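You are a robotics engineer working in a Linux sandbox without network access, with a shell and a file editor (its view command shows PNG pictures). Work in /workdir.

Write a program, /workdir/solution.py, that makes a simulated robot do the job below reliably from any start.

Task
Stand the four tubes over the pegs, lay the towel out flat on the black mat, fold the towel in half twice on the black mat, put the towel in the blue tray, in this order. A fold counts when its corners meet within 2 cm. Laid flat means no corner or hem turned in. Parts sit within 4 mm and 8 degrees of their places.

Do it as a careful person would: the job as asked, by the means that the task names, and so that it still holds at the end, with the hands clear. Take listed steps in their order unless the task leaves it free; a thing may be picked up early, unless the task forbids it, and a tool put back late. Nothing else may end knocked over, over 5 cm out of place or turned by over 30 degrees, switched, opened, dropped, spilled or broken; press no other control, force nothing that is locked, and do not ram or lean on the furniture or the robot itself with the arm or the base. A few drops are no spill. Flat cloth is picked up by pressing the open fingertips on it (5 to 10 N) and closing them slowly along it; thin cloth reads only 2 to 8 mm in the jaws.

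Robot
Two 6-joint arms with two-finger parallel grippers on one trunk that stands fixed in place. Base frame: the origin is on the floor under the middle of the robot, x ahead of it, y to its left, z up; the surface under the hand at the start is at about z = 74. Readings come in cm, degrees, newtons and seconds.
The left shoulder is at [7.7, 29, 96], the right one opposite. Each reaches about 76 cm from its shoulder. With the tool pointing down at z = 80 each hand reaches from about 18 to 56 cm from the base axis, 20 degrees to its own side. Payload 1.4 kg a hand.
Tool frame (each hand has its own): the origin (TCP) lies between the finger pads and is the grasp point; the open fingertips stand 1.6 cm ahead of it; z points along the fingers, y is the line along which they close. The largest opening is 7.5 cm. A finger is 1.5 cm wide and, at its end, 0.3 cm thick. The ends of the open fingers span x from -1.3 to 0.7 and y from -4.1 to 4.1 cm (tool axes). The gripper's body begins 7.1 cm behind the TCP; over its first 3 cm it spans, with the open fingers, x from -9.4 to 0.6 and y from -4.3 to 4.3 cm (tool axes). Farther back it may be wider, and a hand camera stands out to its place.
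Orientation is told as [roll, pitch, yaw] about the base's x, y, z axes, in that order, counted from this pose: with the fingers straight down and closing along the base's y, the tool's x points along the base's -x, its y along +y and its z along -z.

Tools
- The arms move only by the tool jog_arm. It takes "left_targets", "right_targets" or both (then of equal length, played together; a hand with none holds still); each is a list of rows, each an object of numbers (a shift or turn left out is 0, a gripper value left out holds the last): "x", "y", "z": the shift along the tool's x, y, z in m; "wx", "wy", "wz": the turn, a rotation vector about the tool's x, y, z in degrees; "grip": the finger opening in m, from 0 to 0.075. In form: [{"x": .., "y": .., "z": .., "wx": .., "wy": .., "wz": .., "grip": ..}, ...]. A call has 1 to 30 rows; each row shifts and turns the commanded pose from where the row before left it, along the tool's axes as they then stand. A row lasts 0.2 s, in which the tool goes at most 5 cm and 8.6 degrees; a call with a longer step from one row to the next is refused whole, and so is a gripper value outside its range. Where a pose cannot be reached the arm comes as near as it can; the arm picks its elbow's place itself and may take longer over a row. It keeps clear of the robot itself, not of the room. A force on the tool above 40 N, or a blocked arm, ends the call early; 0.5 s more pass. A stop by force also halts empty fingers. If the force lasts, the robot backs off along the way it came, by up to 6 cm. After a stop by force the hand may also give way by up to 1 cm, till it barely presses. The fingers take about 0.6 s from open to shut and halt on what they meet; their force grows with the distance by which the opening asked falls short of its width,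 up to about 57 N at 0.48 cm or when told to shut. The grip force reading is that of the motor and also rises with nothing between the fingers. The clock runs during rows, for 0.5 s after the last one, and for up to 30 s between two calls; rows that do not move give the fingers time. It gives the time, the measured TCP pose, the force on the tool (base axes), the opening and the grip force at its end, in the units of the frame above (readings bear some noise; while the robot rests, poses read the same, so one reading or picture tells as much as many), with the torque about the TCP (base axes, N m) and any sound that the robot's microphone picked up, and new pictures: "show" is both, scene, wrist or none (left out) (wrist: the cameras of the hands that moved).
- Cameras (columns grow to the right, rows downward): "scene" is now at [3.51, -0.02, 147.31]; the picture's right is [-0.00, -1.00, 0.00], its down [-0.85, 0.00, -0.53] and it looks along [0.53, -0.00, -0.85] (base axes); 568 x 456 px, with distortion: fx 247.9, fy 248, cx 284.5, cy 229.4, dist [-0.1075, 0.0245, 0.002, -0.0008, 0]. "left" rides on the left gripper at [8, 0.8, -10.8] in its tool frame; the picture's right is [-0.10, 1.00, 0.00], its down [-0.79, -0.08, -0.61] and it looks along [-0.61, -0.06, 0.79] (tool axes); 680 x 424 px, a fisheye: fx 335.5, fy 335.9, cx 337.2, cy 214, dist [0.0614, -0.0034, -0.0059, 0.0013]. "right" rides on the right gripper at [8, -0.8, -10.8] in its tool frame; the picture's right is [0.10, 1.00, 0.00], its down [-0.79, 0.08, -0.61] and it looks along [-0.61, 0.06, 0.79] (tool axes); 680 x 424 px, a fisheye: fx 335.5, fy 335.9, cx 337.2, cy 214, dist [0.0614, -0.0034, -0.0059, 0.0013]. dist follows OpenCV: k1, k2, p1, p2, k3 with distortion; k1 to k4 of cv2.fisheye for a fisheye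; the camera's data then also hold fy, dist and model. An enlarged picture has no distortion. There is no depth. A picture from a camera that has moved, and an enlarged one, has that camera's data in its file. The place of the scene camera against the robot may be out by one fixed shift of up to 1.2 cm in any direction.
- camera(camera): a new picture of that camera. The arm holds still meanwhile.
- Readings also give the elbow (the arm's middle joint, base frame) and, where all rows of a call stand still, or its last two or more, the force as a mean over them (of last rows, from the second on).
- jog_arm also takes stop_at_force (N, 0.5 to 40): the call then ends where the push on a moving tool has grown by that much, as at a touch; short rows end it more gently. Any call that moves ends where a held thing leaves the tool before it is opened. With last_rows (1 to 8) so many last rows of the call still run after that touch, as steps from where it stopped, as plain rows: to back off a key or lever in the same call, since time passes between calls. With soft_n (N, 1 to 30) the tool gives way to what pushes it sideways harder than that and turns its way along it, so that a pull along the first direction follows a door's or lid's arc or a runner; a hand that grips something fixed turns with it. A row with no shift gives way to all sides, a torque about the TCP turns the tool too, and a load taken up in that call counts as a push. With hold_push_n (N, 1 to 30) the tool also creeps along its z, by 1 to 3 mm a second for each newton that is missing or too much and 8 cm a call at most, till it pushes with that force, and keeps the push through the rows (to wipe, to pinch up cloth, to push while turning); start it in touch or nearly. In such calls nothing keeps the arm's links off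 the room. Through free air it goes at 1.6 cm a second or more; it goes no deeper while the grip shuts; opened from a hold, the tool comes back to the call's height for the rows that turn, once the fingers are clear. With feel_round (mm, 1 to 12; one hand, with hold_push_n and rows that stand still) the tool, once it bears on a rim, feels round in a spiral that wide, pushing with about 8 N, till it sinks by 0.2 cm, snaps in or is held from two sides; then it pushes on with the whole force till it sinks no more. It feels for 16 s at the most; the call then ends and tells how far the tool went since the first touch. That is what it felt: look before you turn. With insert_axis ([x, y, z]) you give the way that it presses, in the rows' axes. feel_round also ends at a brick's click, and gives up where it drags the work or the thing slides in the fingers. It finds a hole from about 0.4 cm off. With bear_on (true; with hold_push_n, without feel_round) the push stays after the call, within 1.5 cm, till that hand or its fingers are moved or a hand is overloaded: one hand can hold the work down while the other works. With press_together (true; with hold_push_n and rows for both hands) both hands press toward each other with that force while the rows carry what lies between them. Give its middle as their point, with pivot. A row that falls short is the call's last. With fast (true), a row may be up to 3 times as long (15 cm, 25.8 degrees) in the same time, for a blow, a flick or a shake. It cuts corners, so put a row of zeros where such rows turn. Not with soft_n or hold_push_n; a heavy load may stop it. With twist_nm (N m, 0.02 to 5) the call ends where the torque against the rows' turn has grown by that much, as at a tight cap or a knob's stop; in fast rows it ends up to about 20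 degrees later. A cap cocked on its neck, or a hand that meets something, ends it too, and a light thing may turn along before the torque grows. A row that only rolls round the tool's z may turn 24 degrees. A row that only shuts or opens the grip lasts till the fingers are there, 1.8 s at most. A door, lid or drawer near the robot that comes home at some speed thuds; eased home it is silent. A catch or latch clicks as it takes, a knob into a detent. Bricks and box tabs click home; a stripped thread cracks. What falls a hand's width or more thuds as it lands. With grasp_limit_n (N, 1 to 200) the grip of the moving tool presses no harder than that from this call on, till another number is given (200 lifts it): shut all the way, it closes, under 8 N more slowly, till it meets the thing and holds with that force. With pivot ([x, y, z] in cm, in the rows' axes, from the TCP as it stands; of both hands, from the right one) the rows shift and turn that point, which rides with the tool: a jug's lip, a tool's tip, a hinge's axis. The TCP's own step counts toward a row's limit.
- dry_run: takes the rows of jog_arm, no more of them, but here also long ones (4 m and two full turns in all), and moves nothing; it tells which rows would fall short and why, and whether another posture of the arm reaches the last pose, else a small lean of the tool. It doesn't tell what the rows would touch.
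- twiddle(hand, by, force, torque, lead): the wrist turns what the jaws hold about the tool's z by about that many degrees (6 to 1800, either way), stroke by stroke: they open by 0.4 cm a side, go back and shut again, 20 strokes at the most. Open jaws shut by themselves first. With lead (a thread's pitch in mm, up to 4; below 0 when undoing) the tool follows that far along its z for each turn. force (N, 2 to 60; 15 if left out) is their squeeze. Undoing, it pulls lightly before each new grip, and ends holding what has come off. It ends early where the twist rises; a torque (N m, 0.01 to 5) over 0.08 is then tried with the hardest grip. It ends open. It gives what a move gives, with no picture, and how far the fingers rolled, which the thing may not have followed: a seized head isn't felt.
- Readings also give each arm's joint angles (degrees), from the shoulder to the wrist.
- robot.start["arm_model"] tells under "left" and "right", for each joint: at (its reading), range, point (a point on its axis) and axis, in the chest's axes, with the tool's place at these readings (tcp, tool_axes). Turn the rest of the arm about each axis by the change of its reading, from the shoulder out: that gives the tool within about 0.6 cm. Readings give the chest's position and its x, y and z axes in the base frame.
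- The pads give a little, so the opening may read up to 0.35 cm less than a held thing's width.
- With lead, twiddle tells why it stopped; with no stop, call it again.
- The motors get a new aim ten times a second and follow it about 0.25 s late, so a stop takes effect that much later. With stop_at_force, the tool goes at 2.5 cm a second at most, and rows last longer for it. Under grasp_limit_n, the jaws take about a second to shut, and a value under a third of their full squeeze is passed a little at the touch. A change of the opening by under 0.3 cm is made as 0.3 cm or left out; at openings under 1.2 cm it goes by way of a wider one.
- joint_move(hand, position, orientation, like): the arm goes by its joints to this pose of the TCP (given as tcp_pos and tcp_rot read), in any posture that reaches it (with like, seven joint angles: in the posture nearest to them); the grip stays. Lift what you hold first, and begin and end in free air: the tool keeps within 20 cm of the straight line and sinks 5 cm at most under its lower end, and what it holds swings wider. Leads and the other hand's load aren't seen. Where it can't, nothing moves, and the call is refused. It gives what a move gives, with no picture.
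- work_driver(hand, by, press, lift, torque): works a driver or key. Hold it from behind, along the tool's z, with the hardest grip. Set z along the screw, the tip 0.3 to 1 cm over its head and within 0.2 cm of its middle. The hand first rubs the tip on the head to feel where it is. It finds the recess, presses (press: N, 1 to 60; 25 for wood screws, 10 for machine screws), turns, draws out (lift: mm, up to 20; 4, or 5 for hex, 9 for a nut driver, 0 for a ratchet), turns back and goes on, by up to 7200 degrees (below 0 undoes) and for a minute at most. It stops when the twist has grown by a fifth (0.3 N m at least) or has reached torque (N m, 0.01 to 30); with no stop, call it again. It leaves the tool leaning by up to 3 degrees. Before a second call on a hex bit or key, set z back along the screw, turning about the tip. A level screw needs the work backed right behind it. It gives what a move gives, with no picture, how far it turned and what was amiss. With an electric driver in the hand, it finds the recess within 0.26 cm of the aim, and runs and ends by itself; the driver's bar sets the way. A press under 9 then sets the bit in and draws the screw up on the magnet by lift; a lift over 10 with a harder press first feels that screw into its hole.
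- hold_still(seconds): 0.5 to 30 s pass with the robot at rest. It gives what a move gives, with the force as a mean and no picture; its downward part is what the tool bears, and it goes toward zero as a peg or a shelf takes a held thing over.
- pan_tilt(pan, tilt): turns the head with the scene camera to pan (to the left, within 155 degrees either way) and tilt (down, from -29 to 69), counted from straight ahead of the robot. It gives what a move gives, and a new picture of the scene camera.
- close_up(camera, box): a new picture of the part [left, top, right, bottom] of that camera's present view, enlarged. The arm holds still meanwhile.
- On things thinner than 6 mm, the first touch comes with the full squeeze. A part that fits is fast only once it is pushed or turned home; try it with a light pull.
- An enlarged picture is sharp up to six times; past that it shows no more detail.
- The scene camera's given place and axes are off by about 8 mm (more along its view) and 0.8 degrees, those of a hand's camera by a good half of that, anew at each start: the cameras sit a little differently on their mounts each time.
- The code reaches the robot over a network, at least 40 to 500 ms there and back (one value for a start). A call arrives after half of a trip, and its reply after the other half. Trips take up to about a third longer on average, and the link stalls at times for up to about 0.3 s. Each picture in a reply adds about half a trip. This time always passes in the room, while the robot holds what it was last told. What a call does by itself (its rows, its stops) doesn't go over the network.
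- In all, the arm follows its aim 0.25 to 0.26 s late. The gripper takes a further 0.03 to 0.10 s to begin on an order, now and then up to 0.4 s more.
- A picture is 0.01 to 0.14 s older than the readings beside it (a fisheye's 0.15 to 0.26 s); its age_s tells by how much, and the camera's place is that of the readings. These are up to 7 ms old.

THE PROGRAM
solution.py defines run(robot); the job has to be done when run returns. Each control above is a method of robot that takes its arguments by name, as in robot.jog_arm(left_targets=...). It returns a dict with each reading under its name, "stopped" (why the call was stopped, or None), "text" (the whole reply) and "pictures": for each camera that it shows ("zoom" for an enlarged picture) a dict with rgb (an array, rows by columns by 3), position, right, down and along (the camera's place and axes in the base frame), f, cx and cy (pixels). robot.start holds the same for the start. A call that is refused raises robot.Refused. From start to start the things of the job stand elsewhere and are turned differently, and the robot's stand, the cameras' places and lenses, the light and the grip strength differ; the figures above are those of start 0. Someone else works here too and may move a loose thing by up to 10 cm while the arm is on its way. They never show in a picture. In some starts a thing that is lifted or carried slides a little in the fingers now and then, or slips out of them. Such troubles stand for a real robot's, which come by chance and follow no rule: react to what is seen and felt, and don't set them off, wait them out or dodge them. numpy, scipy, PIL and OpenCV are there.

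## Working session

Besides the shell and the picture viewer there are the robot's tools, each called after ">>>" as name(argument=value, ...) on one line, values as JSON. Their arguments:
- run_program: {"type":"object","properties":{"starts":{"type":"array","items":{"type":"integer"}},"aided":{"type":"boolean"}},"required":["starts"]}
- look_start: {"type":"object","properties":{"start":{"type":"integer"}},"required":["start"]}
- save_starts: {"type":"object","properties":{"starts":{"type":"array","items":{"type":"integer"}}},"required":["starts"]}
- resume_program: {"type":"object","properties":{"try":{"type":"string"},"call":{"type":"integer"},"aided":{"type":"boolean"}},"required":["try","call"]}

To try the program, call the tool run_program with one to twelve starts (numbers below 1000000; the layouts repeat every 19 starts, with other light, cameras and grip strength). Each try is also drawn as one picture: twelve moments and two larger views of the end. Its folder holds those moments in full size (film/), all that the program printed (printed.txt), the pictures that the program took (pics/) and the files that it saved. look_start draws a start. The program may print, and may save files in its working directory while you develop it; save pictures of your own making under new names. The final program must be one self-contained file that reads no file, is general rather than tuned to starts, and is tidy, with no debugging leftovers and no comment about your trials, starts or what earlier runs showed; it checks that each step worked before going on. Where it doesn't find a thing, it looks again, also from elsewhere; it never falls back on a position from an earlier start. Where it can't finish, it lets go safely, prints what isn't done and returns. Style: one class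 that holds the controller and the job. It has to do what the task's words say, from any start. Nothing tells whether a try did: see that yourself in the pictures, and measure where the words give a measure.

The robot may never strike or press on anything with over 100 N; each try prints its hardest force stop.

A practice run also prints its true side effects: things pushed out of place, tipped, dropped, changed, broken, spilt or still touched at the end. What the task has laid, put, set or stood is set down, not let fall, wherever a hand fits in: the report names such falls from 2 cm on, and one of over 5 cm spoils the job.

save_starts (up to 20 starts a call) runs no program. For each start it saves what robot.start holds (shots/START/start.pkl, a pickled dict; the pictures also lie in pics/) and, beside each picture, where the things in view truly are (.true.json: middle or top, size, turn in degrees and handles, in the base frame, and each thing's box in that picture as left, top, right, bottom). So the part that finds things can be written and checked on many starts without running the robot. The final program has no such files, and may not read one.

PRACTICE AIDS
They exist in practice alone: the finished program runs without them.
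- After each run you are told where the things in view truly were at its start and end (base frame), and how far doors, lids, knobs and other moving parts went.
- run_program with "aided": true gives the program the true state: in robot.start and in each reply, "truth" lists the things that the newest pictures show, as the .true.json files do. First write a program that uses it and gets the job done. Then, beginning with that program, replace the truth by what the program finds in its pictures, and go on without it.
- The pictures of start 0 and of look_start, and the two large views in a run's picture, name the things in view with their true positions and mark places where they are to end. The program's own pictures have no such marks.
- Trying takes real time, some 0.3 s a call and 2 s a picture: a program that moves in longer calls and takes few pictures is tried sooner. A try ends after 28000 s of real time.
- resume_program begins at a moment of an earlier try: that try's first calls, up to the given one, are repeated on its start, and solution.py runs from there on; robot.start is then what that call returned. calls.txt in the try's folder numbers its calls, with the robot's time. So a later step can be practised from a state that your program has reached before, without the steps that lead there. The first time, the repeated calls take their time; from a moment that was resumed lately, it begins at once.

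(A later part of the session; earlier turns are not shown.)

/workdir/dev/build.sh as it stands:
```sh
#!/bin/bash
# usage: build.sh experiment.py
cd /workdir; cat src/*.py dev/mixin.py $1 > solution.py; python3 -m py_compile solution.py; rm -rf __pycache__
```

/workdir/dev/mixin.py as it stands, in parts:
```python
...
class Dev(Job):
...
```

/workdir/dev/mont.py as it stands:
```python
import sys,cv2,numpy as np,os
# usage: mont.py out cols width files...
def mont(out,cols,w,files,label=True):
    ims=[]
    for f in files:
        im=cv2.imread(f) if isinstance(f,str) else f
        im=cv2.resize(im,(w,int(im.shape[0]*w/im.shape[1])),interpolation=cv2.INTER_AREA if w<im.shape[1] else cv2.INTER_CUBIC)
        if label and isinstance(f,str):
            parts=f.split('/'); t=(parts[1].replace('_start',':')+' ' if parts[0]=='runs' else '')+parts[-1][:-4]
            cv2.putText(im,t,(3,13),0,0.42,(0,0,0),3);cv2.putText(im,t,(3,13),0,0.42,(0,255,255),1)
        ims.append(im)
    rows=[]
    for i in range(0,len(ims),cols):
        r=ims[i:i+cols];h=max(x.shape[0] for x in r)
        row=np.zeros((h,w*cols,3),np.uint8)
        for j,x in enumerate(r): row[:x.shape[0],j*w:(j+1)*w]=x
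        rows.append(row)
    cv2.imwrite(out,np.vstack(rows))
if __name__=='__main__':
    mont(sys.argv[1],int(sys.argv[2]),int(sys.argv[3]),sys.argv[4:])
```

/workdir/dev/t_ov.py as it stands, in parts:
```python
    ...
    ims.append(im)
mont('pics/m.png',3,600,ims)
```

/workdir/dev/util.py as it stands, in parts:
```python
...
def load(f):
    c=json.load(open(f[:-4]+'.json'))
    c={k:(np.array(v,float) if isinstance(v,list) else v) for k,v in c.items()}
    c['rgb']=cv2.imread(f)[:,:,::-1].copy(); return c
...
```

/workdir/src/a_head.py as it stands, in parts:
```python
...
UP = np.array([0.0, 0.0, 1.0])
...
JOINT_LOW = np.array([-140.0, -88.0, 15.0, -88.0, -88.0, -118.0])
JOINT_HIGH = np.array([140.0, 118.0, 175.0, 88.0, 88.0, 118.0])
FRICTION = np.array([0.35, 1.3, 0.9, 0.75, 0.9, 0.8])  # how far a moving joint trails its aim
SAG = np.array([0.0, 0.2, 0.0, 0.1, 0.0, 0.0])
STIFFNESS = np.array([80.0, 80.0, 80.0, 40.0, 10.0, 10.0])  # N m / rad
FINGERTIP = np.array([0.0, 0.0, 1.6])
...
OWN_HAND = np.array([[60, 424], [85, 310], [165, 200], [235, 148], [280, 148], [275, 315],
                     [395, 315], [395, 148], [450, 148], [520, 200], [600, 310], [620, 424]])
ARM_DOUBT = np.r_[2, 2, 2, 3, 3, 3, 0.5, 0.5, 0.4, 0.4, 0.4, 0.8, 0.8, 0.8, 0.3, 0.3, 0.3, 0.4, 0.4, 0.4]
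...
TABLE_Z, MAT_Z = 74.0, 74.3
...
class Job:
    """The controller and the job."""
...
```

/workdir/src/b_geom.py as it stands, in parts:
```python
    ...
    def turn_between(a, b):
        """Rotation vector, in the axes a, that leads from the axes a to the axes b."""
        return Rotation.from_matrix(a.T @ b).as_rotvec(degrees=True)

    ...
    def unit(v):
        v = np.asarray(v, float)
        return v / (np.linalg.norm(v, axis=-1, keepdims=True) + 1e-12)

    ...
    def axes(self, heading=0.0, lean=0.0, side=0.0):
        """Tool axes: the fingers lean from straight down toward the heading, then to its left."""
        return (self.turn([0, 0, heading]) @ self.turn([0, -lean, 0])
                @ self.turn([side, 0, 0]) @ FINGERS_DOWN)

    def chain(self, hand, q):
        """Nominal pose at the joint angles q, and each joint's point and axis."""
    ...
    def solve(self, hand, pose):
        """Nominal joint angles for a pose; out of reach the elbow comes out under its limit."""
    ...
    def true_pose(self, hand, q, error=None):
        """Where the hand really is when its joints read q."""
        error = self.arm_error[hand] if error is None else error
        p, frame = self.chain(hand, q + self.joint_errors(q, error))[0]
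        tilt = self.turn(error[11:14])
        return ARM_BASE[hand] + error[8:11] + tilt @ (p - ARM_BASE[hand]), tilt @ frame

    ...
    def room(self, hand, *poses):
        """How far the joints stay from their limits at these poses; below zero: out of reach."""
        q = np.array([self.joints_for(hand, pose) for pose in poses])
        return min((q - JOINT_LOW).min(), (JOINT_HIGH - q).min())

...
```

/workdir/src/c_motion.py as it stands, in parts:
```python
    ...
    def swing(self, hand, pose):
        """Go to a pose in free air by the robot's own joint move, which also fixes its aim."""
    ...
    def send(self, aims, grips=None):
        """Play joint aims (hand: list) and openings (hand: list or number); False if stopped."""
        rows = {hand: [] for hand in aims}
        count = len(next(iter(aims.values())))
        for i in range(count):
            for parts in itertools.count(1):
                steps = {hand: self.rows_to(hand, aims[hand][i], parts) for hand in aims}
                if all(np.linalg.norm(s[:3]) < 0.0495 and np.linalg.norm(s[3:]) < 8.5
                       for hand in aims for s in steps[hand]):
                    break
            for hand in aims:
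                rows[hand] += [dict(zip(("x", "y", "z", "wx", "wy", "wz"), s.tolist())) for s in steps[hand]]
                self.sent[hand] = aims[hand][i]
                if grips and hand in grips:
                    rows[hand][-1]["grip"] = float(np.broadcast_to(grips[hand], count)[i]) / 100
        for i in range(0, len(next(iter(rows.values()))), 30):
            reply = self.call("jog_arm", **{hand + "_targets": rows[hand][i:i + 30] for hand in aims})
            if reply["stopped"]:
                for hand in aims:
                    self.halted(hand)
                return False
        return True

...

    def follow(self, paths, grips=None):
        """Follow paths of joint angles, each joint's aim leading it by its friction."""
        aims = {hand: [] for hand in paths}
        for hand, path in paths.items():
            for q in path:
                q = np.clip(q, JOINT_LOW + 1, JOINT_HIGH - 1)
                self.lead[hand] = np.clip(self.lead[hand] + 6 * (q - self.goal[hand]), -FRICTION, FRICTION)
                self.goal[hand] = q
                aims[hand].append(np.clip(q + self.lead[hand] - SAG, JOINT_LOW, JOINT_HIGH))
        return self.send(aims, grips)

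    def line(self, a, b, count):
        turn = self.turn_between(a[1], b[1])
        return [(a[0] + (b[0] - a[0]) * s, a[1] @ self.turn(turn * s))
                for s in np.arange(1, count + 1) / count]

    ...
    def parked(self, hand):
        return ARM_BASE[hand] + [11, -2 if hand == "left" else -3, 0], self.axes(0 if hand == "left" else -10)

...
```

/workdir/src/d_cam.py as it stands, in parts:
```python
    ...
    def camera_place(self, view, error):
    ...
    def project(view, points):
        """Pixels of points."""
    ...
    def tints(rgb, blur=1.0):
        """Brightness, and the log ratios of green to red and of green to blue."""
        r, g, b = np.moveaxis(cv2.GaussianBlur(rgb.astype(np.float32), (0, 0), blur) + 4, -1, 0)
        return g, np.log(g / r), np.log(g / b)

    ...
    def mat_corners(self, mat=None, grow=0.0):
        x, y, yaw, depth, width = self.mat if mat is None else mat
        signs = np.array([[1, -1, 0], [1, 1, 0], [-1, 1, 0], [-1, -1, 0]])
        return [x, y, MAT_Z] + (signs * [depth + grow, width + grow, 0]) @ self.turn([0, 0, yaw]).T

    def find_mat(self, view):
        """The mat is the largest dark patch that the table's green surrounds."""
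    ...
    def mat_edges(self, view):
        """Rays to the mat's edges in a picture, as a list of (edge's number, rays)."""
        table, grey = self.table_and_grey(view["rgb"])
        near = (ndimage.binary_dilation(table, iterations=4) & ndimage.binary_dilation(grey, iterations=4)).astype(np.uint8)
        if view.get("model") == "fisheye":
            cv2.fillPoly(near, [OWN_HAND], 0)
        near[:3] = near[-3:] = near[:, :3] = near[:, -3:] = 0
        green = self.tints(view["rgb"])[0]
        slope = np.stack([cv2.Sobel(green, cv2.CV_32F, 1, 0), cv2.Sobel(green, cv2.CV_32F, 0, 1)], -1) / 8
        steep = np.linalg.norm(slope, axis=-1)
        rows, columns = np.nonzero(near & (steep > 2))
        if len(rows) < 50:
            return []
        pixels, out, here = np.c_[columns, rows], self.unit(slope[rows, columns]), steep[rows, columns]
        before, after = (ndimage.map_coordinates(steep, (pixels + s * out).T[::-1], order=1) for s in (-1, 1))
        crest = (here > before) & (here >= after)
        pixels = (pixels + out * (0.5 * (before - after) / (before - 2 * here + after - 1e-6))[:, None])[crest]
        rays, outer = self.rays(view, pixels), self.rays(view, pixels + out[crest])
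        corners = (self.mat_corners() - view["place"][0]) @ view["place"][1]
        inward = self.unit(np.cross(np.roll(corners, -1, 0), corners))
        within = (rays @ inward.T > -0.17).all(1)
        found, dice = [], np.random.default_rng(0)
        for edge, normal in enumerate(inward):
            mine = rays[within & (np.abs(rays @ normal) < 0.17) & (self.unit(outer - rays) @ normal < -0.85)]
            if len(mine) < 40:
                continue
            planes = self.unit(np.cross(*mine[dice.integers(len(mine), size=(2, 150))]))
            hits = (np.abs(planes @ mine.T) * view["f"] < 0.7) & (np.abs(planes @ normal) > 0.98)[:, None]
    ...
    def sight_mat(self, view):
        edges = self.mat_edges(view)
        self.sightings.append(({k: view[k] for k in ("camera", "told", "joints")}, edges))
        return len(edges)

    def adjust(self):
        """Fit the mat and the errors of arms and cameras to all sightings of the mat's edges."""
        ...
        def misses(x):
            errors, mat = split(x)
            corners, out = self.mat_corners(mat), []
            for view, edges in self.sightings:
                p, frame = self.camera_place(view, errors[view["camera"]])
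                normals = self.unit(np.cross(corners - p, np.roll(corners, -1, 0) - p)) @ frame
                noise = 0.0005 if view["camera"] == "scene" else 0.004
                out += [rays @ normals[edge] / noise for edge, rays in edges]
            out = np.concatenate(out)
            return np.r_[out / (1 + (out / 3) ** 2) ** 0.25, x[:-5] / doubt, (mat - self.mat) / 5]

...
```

```bash
cd /workdir; cat > dev/off.py <<'E'
import sys,glob,json,os,pickle; sys.path.insert(0,'/workdir/dev'); os.chdir('/workdir')
from mont import mont
exec(''.join(open(f).read() for f in sorted(glob.glob('src/*.py'))))
np.set_printoptions(precision=2, suppress=True, linewidth=200)
class R_: start={}
def job(run=None,name='cal'):
    j=Job(R_())
    if run: j.__dict__.update(pickle.load(open(f'runs/{run}/state_{name}.pkl','rb')))
    return j
def view(f):
    f=f[:-4] if f.endswith(('.png','.pkl')) else f
    v=pickle.load(open(f+'.pkl','rb')); v['rgb']=cv2.imread(f+'.png')[:,:,::-1].copy(); v['name']=f; return v
def truth(i):
    d={}
    for c in ['scene','left','right']:
        for o in json.load(open(f'/workdir/shots/{i%19}/pics/000_{c}.true.json'))['things']:
            o=dict(o);o.pop('box',None); d[json.dumps(o)]=o
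    T={}
    for o in d.values(): T.setdefault(o['name'],[]).append(o)
    return T
def bgr(v): return v['rgb'][:,:,::-1].copy()
def ip(p): return tuple(int(round(float(x))) for x in p)
E
cat > dev/t1.py <<'E'
from off import *
ims=[]
for s in (1,3):
    j=job(f'009_start{s}'); fs=sorted(glob.glob(f'runs/009_start{s}/v/*scene*.png'))
    v=view(fs[0]); j.mat=j.find_mat(v); print(j.mat); v=view(fs[1]); im=bgr(v)
    cv2.polylines(im,[j.project(v,j.mat_corners()).astype(np.int32)],True,(0,255,0))
    for e,r in j.mat_edges(v):
        uv=j.project(v,v['place'][0]+r@v['place'][1].T); cv2.line(im,ip(uv[0]),ip(uv[1]),(0,0,255),2); cv2.putText(im,str(e),ip(uv.mean(0)),0,.6,(0,255,255))
    ims.append(im)
mont('pics/m.png',2,500,ims)
E
python3 dev/t1.py
```

```text
[42.05 -7.09  0.11 18.57 21.31]
[44.46 -2.3  -0.78 18.33 21.11]
```

View /workdir/pics/m.png

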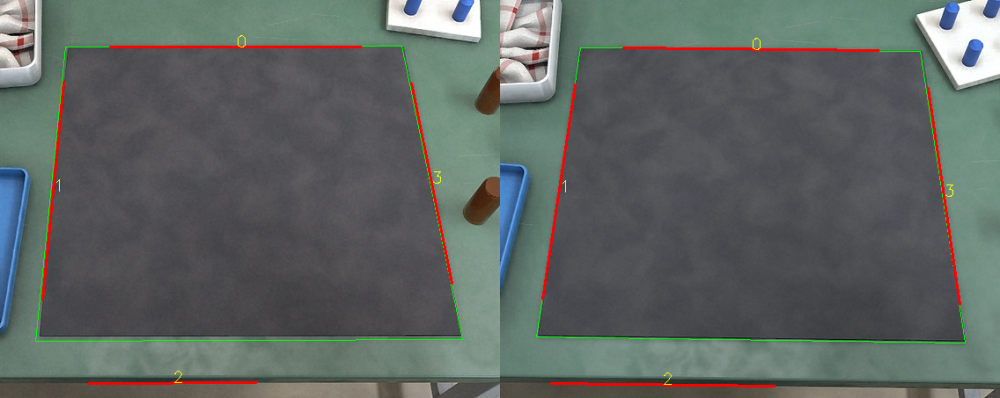

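```bash
cd /workdir; python3 - <<'E'
s=open('src/d_cam.py').read()
old=s[s.index('        near = (ndimage.binary_dilation(table'):s.index('        pixels, out, here')]
new='''        green = self.tints(view["rgb"])[0]
        slope = np.stack([cv2.Sobel(green, cv2.CV_32F, 1, 0), cv2.Sobel(green, cv2.CV_32F, 0, 1)], -1) / 8
        steep = np.linalg.norm(slope, axis=-1)
        usable = np.pad(np.ones(np.subtract(steep.shape, 14), np.uint8), 7)
        if view.get("model") == "fisheye":
            cv2.fillPoly(usable, [OWN_HAND], 0)
        rows, columns = np.nonzero(usable & (steep > 2))
        across = np.round(5 * self.unit(slope[rows, columns])).astype(int)
        between = table[rows + across[:, 1], columns + across[:, 0]] & grey[rows - across[:, 1], columns - across[:, 0]]
        rows, columns = rows[between], columns[between]
        if len(rows) < 50:
            return []
'''
s=s.replace(old,new)
s=s.replace('''                normals = self.unit(np.cross(corners - p, np.roll(corners, -1, 0) - p)) @ frame
''','''                sides = np.roll(corners, -1, 0) - corners
                facing = np.cross(sides, p - corners)[:, 2:] < 0  # there the mat's foot is seen
                normals = self.unit(np.cross(corners - facing * UP * (MAT_Z - TABLE_Z) - p, sides)) @ frame
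''')
open('src/d_cam.py','w').write(s)
s=open('src/c_motion.py').read()
old=s[s.index('    def follow('):s.index('    def line(')]
new='''    def follow(self, paths, grips=None):
        """Follow paths of joint angles, each joint's aim leading it by its friction and its lag."""
        aims = {hand: [] for hand in paths}
        for hand, path in paths.items():
            for q in np.clip([*path, path[-1]], JOINT_LOW + 1, JOINT_HIGH - 1):
                change, self.goal[hand] = q - self.goal[hand], q
                self.lead[hand] = np.clip(self.lead[hand] + 6 * change, -FRICTION, FRICTION)
                ahead = np.clip(LAG * change, -6, 6)
                aims[hand].append(np.clip(q + self.lead[hand] + ahead - SAG, JOINT_LOW, JOINT_HIGH))
        return self.send(aims, grips)

'''
s=s.replace(old,new)
s=s.replace('''rows[hand][-1]["grip"] = float(np.broadcast_to(grips[hand], count)[i]) / 100''','''openings = np.atleast_1d(grips[hand])
                    rows[hand][-1]["grip"] = float(openings[min(i, len(openings) - 1)]) / 100''')
s=s.replace('''        count = len(next(iter(aims.values())))
        for i in range(count):''','''        for i in range(len(next(iter(aims.values())))):''')
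open('src/c_motion.py','w').write(s)
s=open('src/a_head.py').read()
s=s.replace('''STIFFNESS = np.array([80.0, 80.0, 80.0, 40.0, 10.0, 10.0])''','''LAG = np.array([0.0, 0.0, 0.0, 0.7, 0.5, 0.5])  # in rows: the wrist follows later than the arm
STIFFNESS = np.array([80.0, 80.0, 80.0, 10.0, 10.0, 10.0])''')
open('src/a_head.py','w').write(s)
E
cat > dev/t1.py <<'E'
from off import *
import time
for s in (1,3,6):
    j=job(); fs=sorted(glob.glob(f'runs/009_start{s}/v/*.png'))
    v=view(fs[0]); j.mat=j.find_mat(v)
    n=len(job(f'009_start{s}').sightings)
    for f in fs[1:1+n]: j.sight_mat(view(f))
    t=time.time(); j.adjust(); print(s,time.time()-t,[len(e) for v,e in j.sightings],j.mat,j.scene_error); print(j.arm_error['left']);print(j.arm_error['right'])
    z=[]
    for f in fs[1+n:][2::3]:
        v=view(f); p,R=j.true_pose(v['camera'],v['joints']); z.append((p+R@FINGERTIP)[2]-MAT_Z)
    print('touch',np.array(z))
E
python3 dev/t1.py
cat > dev/e6.py <<'E'
def run(robot):
    j=Dev(robot); h='right'; j.swing('left',j.parked('left')); j.swing(h,(np.array([35,-25,90.]),j.axes(0,10)))
    rng=np.random.default_rng(0); out=[]
    a=j.chain(h,j.sent[h])[0]
    while len(out)<450:
        p=np.array([rng.uniform(12,48),rng.uniform(-42,8),rng.choice([74,76,80,rng.uniform(80,120)])])
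        R=j.axes(rng.uniform(-120,150),rng.uniform(-45,80),rng.uniform(-40,40))
        if j.room(h,(p,R))<1: continue
        if min(j.room(h,x) for x in j.line(a,(p,R),10))<1: continue
        s=np.r_[a[1].T@(p-a[0])/100,j.turn_between(a[1],R)]
        try: r=robot.dry_run(right_targets=[dict(zip(("x","y","z","wx","wy","wz"),s.tolist()))])['text']
        except robot.Refused as e: r='REF '+str(e)
        out.append((p,R,r))
    pickle.dump(out,open('dry.pkl','wb'))
E
dev/build.sh dev/e6.py
```

```text
1 1.8635945320129395 [4, 3, 4, 4, 4, 3, 4, 3, 3, 4, 3, 2, 3, 3, 3, 3, 3] [42.32 -5.67  1.26 18.1  21.1 ] [-0.34 -0.53  0.57 -0.43 -0.88 -0.93]
[ 1.46  1.45 -0.49  4.51 -1.11  0.65 -0.15 -0.02  0.35  0.18 -0.42  0.15 -0.77  0.23 -0.09  0.07  0.53 -0.33 -0.44 -0.26]
[ 1.06  0.11  0.41 -1.58  0.43  1.12  0.02  0.14 -0.46 -0.24 -0.1  -0.17 -0.51  0.17  0.19  0.08 -0.56 -0.08  0.33  0.19]
touch [-0.18 -0.28 -0.27 -0.17 -0.31 -0.22 -0.11 -0.03  0.12 -0.24]
3 1.8564307689666748 [4, 3, 3, 3, 3, 3, 4, 4, 2, 4, 3, 3, 2, 3, 4, 4, 2] [43.56 -3.06 -2.37 18.04 21.04] [ 0.12 -0.1   0.08 -0.63  0.5   1.47]
[-1.58 -0.07 -0.46 -4.72 -1.85 -0.21  0.31 -0.1  -0.49  0.23 -0.06  0.29 -0.52 -0.25 -0.13  0.5  -0.39 -0.36 -0.01  0.05]
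[-1.3   0.9  -0.03  2.44 -2.27  4.64 -0.04  0.04  0.48 -0.21 -0.53 -0.05 -1.06 -0.21  0.11 -0.09 -1.15 -0.28  0.1   0.14]
touch [ 0.07 -0.06 -0.02  0.07 -0.07 -0.36 -0.29 -0.42 -0.32 -0.44]
6 1.7330451011657715 [4, 3, 3, 3, 3, 4, 4, 3, 4, 3, 2, 3, 4, 4, 3] [48.56 -1.24  0.1  18.06 21.06] [ 0.08  0.69  0.96 -0.24  0.1  -0.23]
[-0.43  0.43  0.68 -1.76  1.39  5.07  0.1  -0.25  0.09 -0.22 -0.19  0.08 -0.66 -0.07 -0.23  0.38  0.32 -0.42 -0.07  0.17]
[ 1.26  0.18  0.23 -1.89 -3.37  0.46  0.16 -0.2  -0.04  0.23 -0.1   0.03 -0.45  0.2  -0.13  0.17 -0.7   0.02 -0.01  0.07]
touch [-0.49 -0.58 -0.4  -0.56 -0.52 -0.17 -0.28 -0.2  -0.26 -0.09]
```

>>> run_program(starts=[1])

```text
start 1: the program ran to its end; ended at 163 s after 452 calls; force stops 0; side effects: none; picture: runs/010_start1/film.png
truly, at the start (base frame, cm): peg drainer middle [68.2, -32.3, 76.5], turned -11.0 degrees; rinsed tube middle [46.2, -39.5, 77.3], turned 118.0 degrees; rinsed tube middle [52.4, -36.0, 77.3], turned 145.0 degrees; rinsed tube middle [30.0, -38.7, 77.3], turned -11.0 degrees; rinsed tube middle [38.3, -31.7, 77.3], turned 26.0 degrees; towel middle [61.9, 27.5, 75.9], its own corners [[57.2, 32.6, 77.2], [57.3, 18.4, 74.5], [70.6, 19.3, 74.5], [68.7, 36.3, 74.8]], 31% lying open; black mat top [43.0, -6.5, 74.3], turned -90.0 degrees; tray top [34.4, 28.4, 74.4], turned -92.0 degrees; blue tray middle [34.4, 28.4, 75.1], turned -92.0 degrees; low tub middle [62.4, 27.4, 76.0], turned -85.0 degrees
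truly, at the end (base frame, cm): peg drainer middle [68.2, -32.3, 76.5], turned -11.0 degrees; rinsed tube middle [46.2, -39.5, 77.3], turned 118.0 degrees; rinsed tube middle [52.4, -36.0, 77.3], turned 145.0 degrees; rinsed tube middle [30.0, -38.7, 77.3], turned -11.0 degrees; rinsed tube middle [38.3, -31.7, 77.3], turned 26.0 degrees; towel middle [61.9, 27.5, 75.9], its own corners [[57.2, 32.6, 77.2], [57.3, 18.4, 74.5], [70.6, 19.3, 74.5], [68.7, 36.3, 74.8]], 31% lying open; black mat top [43.0, -6.5, 74.3], turned -90.0 degrees; tray top [34.4, 28.4, 74.4], turned -92.0 degrees; blue tray middle [34.4, 28.4, 75.1], turned -92.0 degrees
```

```bash
cd /workdir; cat > dev/t1.py <<'E'
from off import *
import off
for base,rotp in ((0.4,0.8),(1.2,1.2),(1.2,0.3)):
  off.ARM_DOUBT[8:11]=base; off.ARM_DOUBT[11:14]=rotp; off.ARM_DOUBT[16]=0.5
  for s in (1,3,6):
    j=job(); fs=sorted(glob.glob(f'runs/009_start{s}/v/*.png'))
    v=view(fs[0]); j.mat=j.find_mat(v)
    n=len(job(f'009_start{s}').sightings)
    for f in fs[1:1+n]: j.sight_mat(view(f))
    j.adjust(); 
    res=[]
    for f in fs[1+n:]:
        v=view(f)
        if 'ed' not in v: v['place']=j.camera_place(v,j.arm_error[v['camera']])
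        K=j.mat_corners(); p,F=v['place']; N=j.unit(np.cross(K-p,np.roll(K,-1,0)-K))@F
        res+=[r@N[e] for e,r in j.mat_edges(v)]
    z=[]
    for f in fs[1+n:][2::3]:
        v=view(f); p,R=j.true_pose(v['camera'],v['joints']); z.append((p+R@FINGERTIP)[2]-MAT_Z)
    print(s,j.mat,'test res deg',np.degrees(np.percentile(np.abs(np.concatenate(res)),[50,90])),j.arm_error['left'][8:14],j.arm_error['right'][8:14],np.array(z))
E
python3 dev/t1.py
cat > dev/t2.py <<'E'
from off import *
import re,collections
j=job(); D=pickle.load(open('runs/010_start1/dry.pkl','rb'))
print(collections.Counter(re.sub(r'[-\d.]+','#',r)[:170] for p,R,r in D).most_common(8))
for p,R,r in D:
    if 'body' in r or 'itself' in r or 'other' in r:
        q=j.solve('right',(p,R)); print(p.round(),'q',q.round(),'cam',(p+R@[8,-.8,-10.8]).round(),'W',(p-R@[4.4,0,16.6]).round(),re.findall(r'short by ([\d.]+)',r))
E
python3 dev/t2.py | cut -c1-900 | head -70
```

```text
1 [42.31 -5.73  1.22 18.1  21.11] test res deg [0.25 0.54] [ 0.34  0.17 -0.41  0.13 -0.78  0.23] [-0.45 -0.23 -0.1  -0.22 -0.53  0.16] [-0.16 -0.26 -0.24 -0.15 -0.3  -0.29 -0.21 -0.11  0.03 -0.32]
3 [43.53 -3.12 -2.43 18.08 21.09] test res deg [0.15 0.48] [-0.5   0.23 -0.02  0.32 -0.51 -0.26] [ 0.5  -0.21 -0.48 -0.13 -1.01 -0.21] [ 0.08 -0.05 -0.    0.08 -0.05 -0.4  -0.38 -0.48 -0.39 -0.51]
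6 [48.57 -1.31  0.06 18.07 21.08] test res deg [0.29 0.66] [ 0.08 -0.2  -0.17  0.07 -0.62 -0.08] [-0.03  0.22 -0.08 -0.03 -0.46  0.2 ] [-0.44 -0.53 -0.35 -0.51 -0.48 -0.23 -0.33 -0.25 -0.31 -0.15]
1 [41.97 -6.44  0.31 18.11 21.12] test res deg [0.26 0.54] [ 0.61  0.07 -0.64  0.03 -0.87  0.19] [-1.27 -0.4  -0.18 -0.17 -0.68  0.08] [-0.19 -0.29 -0.25 -0.18 -0.32 -0.32 -0.2  -0.13  0.02 -0.34]
3 [43.61 -2.32 -1.28 18.08 21.09] test res deg [0.14 0.43] [-1.21  0.32 -0.02  0.25 -0.67 -0.19] [ 1.2  -0.18 -0.69 -0.06 -1.03 -0.09] [ 0.05 -0.07  0.    0.07 -0.07 -0.46 -0.41 -0.52 -0.42 -0.54]
6 [48.67 -1.34 -0.06 18.05 21.04] test res deg [0.29 0.67] [ 0.27 -0.23 -0.32  0.06 -0.74 -0.17] [ 0.01  0.35 -0.16 -0.04 -0.55  0.34] [-0.51 -0.6  -0.41 -0.57 -0.55 -0.26 -0.37 -0.29 -0.35 -0.18]
1 [41.85 -6.43  0.29 18.09 21.11] test res deg [0.24 0.58] [ 0.64  0.03 -0.62  0.16 -0.37  0.02] [-1.27 -0.41 -0.1  -0.13 -0.29  0.01] [-0.09 -0.2  -0.21 -0.13 -0.27 -0.23 -0.14 -0.03  0.09 -0.25]
3 [43.47 -2.32 -1.27 18.09 21.13] test res deg [0.15 0.4 ] [-1.25  0.37 -0.02  0.2  -0.3  -0.02] [ 1.28 -0.22 -0.67 -0.12 -0.46 -0.01] [ 0.16  0.02  0.06  0.13 -0.   -0.38 -0.36 -0.41 -0.37 -0.45]
6 [48.59 -1.35 -0.07 18.06 21.07] test res deg [0.29 0.63] [ 0.3  -0.19 -0.27  0.1  -0.28 -0.01] [ 0.01  0.31 -0.13 -0.05 -0.21  0.03] [-0.37 -0.46 -0.31 -0.46 -0.44 -0.22 -0.29 -0.24 -0.28 -0.14]
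[('every row is in reach', 339), ("right hand would fall short: row # (row #: the arm would meet the robot's body; short by # cm and # degrees; no clear posture reaches the last pose from here)", 62), ("right hand would fall short: row # (row #: the arm would meet the robot's body; short by # cm and # degrees; no clear posture reaches the last pose from here; it does wit", 45), ("right hand would fall short: row # (row #: the arm would meet the robot's body; short by # cm and # degrees; another posture of the arm reaches the last pose)", 4)]
[13. -6. 74.] q [ 67.  36. 121.  33.   0.  40.] cam [ 7. -8. 86.] W [18. -1. 90.] ['8.6']
[28.  6. 76.] q [ 55.  35. 140. -44.  -3.  47.] cam [16. -1. 78.] W [24. -5. 89.] ['11.3']
[13. -6. 81.] q [ 54.  20. 130.  33.  39. -38.] cam [ 19. -17.  86.] W [22. -7. 95.] ['10.4']
[ 12. -24.  74.] q [ 34.  23. 155.  18.  11. -22.] cam [ 12. -31.  85.] W [ 20. -20.  89.] ['8.8']
[ 24. -33.  74.] q [ 43.  47. 156.   7. -72. 114.] cam [ 15. -24.  69.] W [ 16. -21.  83.] ['11.6']
[ 20. -14.  74.] q [ 32.  16. 165. -24.  30. -38.] cam [ 19. -27.  78.] W [ 21. -21.  90.] ['4.8']
[ 24. -30.  74.] q [ 17.  12. 169. -21. -13. -21.] cam [ 14. -34.  82.] W [ 21. -25.  90.] ['5.4']
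[ 19. -10.  74.] q [ 67.  53. 102.  56. -20.  23.] cam [13. -9. 86.] W [20.  2. 86.] ['1.6']
[21.  5. 80.] q [ 77.  27. 119.  11. -21. -12.] cam [17. -6. 87.] W [14.  5. 96.] ['8.3']
[ 23. -13.  76.] q [ 65.  18. 172. -44. -40.  51.] cam [  9. -15.  77.] W [ 13. -15.  90.] ['9.5']
[ 26. -36.  80.] q [  8. -10. 172. -13. -38.  24.] cam [ 14. -29.  82.] W [ 20. -28.  94.] ['4.6']
[17. -5. 80.] q [ 43.  31. 123.  36.  29.  48.] cam [15. -8. 93.] W [28. -9. 92.] ['0.6']
[ 12. -27.  74.] q [ 89.  45. 150.  25. -12. -41.] cam [ 16. -24.  87.] W [  6. -15.  84.] ['12.3']
[ 20. -40.  76.] q [-27.  27. 134.  45. -24. 100.] cam [ 29. -32.  82.] W [ 27. -41.  92.] ['1.6']
[16.  1. 80.] q [ 69.  16. 132.  12.  -2.  34.] cam [ 8. -7. 88.] W [17. -2. 97.] ['7.2']
[15. -4. 85.] q [ 71.  -3. 139.  27. -14.  79.] cam [ 4. -5. 93.] W [ 14.  -7. 102.] ['4.4']
[ 25. -40.  80.] q [-52.  -1. 161.   6.  46. -67.] cam [ 13. -46.  81.] W [ 17. -44.  94.] ['5.9']
[24. -9. 74.] q [ 77.  52. 163. -80. -63.  52.] cam [ 12. -10.  70.] W [ 10. -12.  83.] ['13.7']
[15.  4. 86.] q [ 64.  33.  93.  67.  40. -90.] cam [27. -1. 89.] W [ 23.   4. 101.] ['3.5']
[ 13. -33.  80.] q [ -40.   -9.  161.   49.   23. -113.] cam [ 11. -45.  85.] W [ 15. -38.  96.] ['8.3']
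[ 28. -37.  76.] q [ -3.  11. 159. -13. -13. -21.] cam [ 17. -37.  84.] W [ 26. -31.  92.] ['2.8']
[17.  1. 76.] q [ 82.  49.  94.  49. -23.   1.] cam [13. -4. 88.] W [12. 10. 90.] ['11.9']
[24. -1. 76.] q [ 64.  54.  83.  64.   1. -71.] cam [32. -2. 87.] W [24.  8. 91.] ['3.1']
[ 16. -15.  80.] q [ 64.  52. 103.  74. -12.  15.] cam [ 14. -11.  93.] W [20. -0. 88.] ['5.6']
[25.  0. 76.] q [ 64.  27. 148. -33. -28.  74.] cam [12. -0. 79.] W [18. -6. 90.] ['11.6']
[ 14. -15.  89.] q [ 97. -73. 171.  35. -42.  20.] cam [  7. -26.  88.] W [  5. -23. 101.] ['12.9']
[ 23. -16.  74.] q [ 70.  31. 151.  -9. -36. -28.] cam [ 18. -22.  84.] W [ 14. -10.  87.] ['3.1']
[12.  5. 74.] q [ 55.  53. 144. -69.  67. -31.] cam [20. -5. 69.] W [22. -7. 82.] ['17.2']
[ 21. -17.  74.] q [ 30.  22. 145.  20.  25. -78.] cam [ 27. -28.  80.] W [ 25. -19.  91.] ['1.1']
[ 23. -42. 101.] q [-32. -70. 152.  32.  -1.  -5.] cam [ 11. -36.  98.] W [ 12. -34. 111.] ['8.0']
[ 14. -31.  76.] q [-43.  30. 150.  31.   8.  32.] cam [ 15. -29.  89.] W [ 19. -42.  88.] ['8.1']
[ 19. -20. 101.] q [ 53. -65. 141.  53. -23.  30.] cam [  7. -24. 101.] W [ 10. -25. 114.] ['3.7']
[ 25. -17.  74.] q [ -4.  41. 159. -33.  44.  59.] cam [ 18. -19.  85.] W [ 24. -31.  84.] ['1.2']
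[13. -1. 74.] q [101.  50. 160. -80. -56.  27.] cam [  4. -11.  71.] W [  2. -10.  84.] ['19.9']
[14. -4. 74.] q [ 95.  62.  95.  58. -36. -15.] cam [10. -4. 87.] W [ 3.  6. 82.] ['15.3']
[ 19. -12.  80.] q [ 79.   1. 159.   7. -47.  68.] cam [  6. -14.  81.] W [ 10. -12.  94.] ['6.7']
[ 23. -20.  76.] q [ 57.  17. 154.   4. -37.  28.] cam [ 11. -22.  82.] W [ 17. -13.  91.] ['5.4']
[14. -4. 76.] q [ 57.  41. 113.  40.  26.  -7.] cam [ 17. -12.  87.] W [24. -1. 90.] ['8.7']
[24.  5. 76.] q [ 84.  57.  93.  35. -47. -40.] cam [20.  1. 88.] W [10. 11. 85.] ['7.7']
[20. -1. 74.] q [ 50.  35. 155. -51.  43. -63.] cam [ 27. -12.  74.] W [ 21. -12.  87.] ['8.0']
[16.  8. 76.] q [ 85.  45.  96.  39.  -9. -63.] cam [22.  4. 88.] W [10. 10. 92.] ['15.6']
[20. -9. 76.] q [ 64.  35. 117.  39. -19.  31.] cam [ 12. -11.  86.] W [20. -1. 91.] ['1.6']
[15.  7. 74.] q [ 65.  36. 135. -29.  32. -14.] cam [18. -6. 75.] W [20. -1. 88.] ['16.6']
[22.  2. 76.] q [ 46.  43. 153. -75.  41.  -5.] cam [ 21. -11.  73.] W [ 24. -12.  86.] ['1.5']
[ 13. -23.  80.] q [-40.  25. 162.  29.  28.  34.] cam [ 13. -25.  93.] W [ 15. -38.  89.] ['8.4']
[ 14. -27.  74.] q [ 11.   4. 172.   6.  17. -57.] cam [ 12. -38.  82.] W [ 17. -28.  91.] ['9.6']
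[ 18. -10.  76.] q [ 99.  38. 153.  -3. -76.  96.] cam [  6. -12.  71.] W [  3. -12.  84.] ['14.5']
[ 27. -24.  74.] q [ 22.  25. 139.  16. -16.  33.] cam [ 18. -21.  83.] W [ 30. -20.  91.] ['1.2']
[20. -4. 74.] q [ 37.  36. 144. -13.  33.  71.] cam [15. -7. 86.] W [ 26. -15.  86.] ['1.2']
[28. -2. 76.] q [ 61.  33. 155. -63. -23.   8.] cam [ 18. -11.  75.] W [18. -8. 89.] ['9.8']
[18.  2. 74.] q [ 47.  44. 123.  12.  35.  84.] cam [16.  1. 87.] W [27. -7. 85.] ['0.6']
[ 26. -36.  76.] q [-53.  24. 162. -19.  38.  39.] cam [ 18. -31.  85.] W [ 17. -44.  88.] ['0.8']
[ 14. -20.  80.] q [ 58. -11. 159.  27.   0. -15.] cam [ 12. -28.  90.] W [ 14. -17.  97.] ['8.1']
[17. -6. 76.] q [ 91.  26. 145.  -3. -50.  33.] cam [  6. -14.  79.] W [ 6. -5. 89.] ['12.4']
[27.  2. 74.] q [ 73.  43. 117.  12. -54.  86.] cam [14.  5. 74.] W [16.  4. 87.] ['15.4']
[ 25. -25.  76.] q [ 56.  30. 156.  -5. -42. -41.] cam [ 20. -28.  88.] W [ 16. -15.  86.] ['1.3']
[ 13. -34.  76.] q [-65.  -4. 173.  11.   9.  33.] cam [ 12. -27.  87.] W [ 11. -40.  92.] ['11.5']
[ 19. -26.  76.] q [ -5.   2. 166.  17.   3.  95.] cam [ 20. -19.  87.] W [ 19. -31.  92.] ['4.8']
[30.  1. 76.] q [ 68.  47. 146. -75. -47.  31.] cam [18. -2. 72.] W [17. -4. 85.] ['12.1']
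[ 29. -33.  74.] q [-17.  25. 173. -56.  23. -45.] cam [ 18. -40.  77.] W [ 21. -34.  89.] ['3.4']
[ 16. -34.  74.] q [ 18.  21. 163.   3. -28.  10.] cam [  8. -31.  84.] W [ 20. -26.  88.] ['6.5']
[ 19. -28.  74.] q [-17.  19. 159.  13.  33. -64.] cam [ 13. -39.  79.] W [ 22. -35.  90.] ['7.6']
[ 19. -10.  76.] q [ 54.  30. 124.  43. -11.  95.] cam [13. -2. 85.] W [23. -6. 92.] ['3.3']
[ 27. -27.  80.] q [-19.  -5. 170. -11.  47. -46.] cam [ 17. -36.  80.] W [ 20. -35.  94.] ['4.0']
[ 28. -34.  80.] q [-32.  10. 145.  18.  34. -20.] cam [ 17. -38.  86.] W [ 26. -42.  95.] ['0.7']
[ 24. -15.  80.] q [ 61.  13. 143.  21. -41.  39.] cam [ 12. -17.  85.] W [18. -9. 95.] ['2.6']
[19. -3. 76.] q [ 58.  18. 154. -26.   4.  32.] cam [ 10. -12.  81.] W [ 18. -10.  92.] ['9.1']
[21. -7. 74.] q [ 58.  31. 126.  19.   3. -12.] cam [ 19. -15.  84.] W [22. -4. 91.] ['3.5']
[ 20. -20.  80.] q [ 21.  25. 130.  58.  30. -95.] cam [ 28. -30.  84.] W [ 29. -21.  94.] ['1.2']
```

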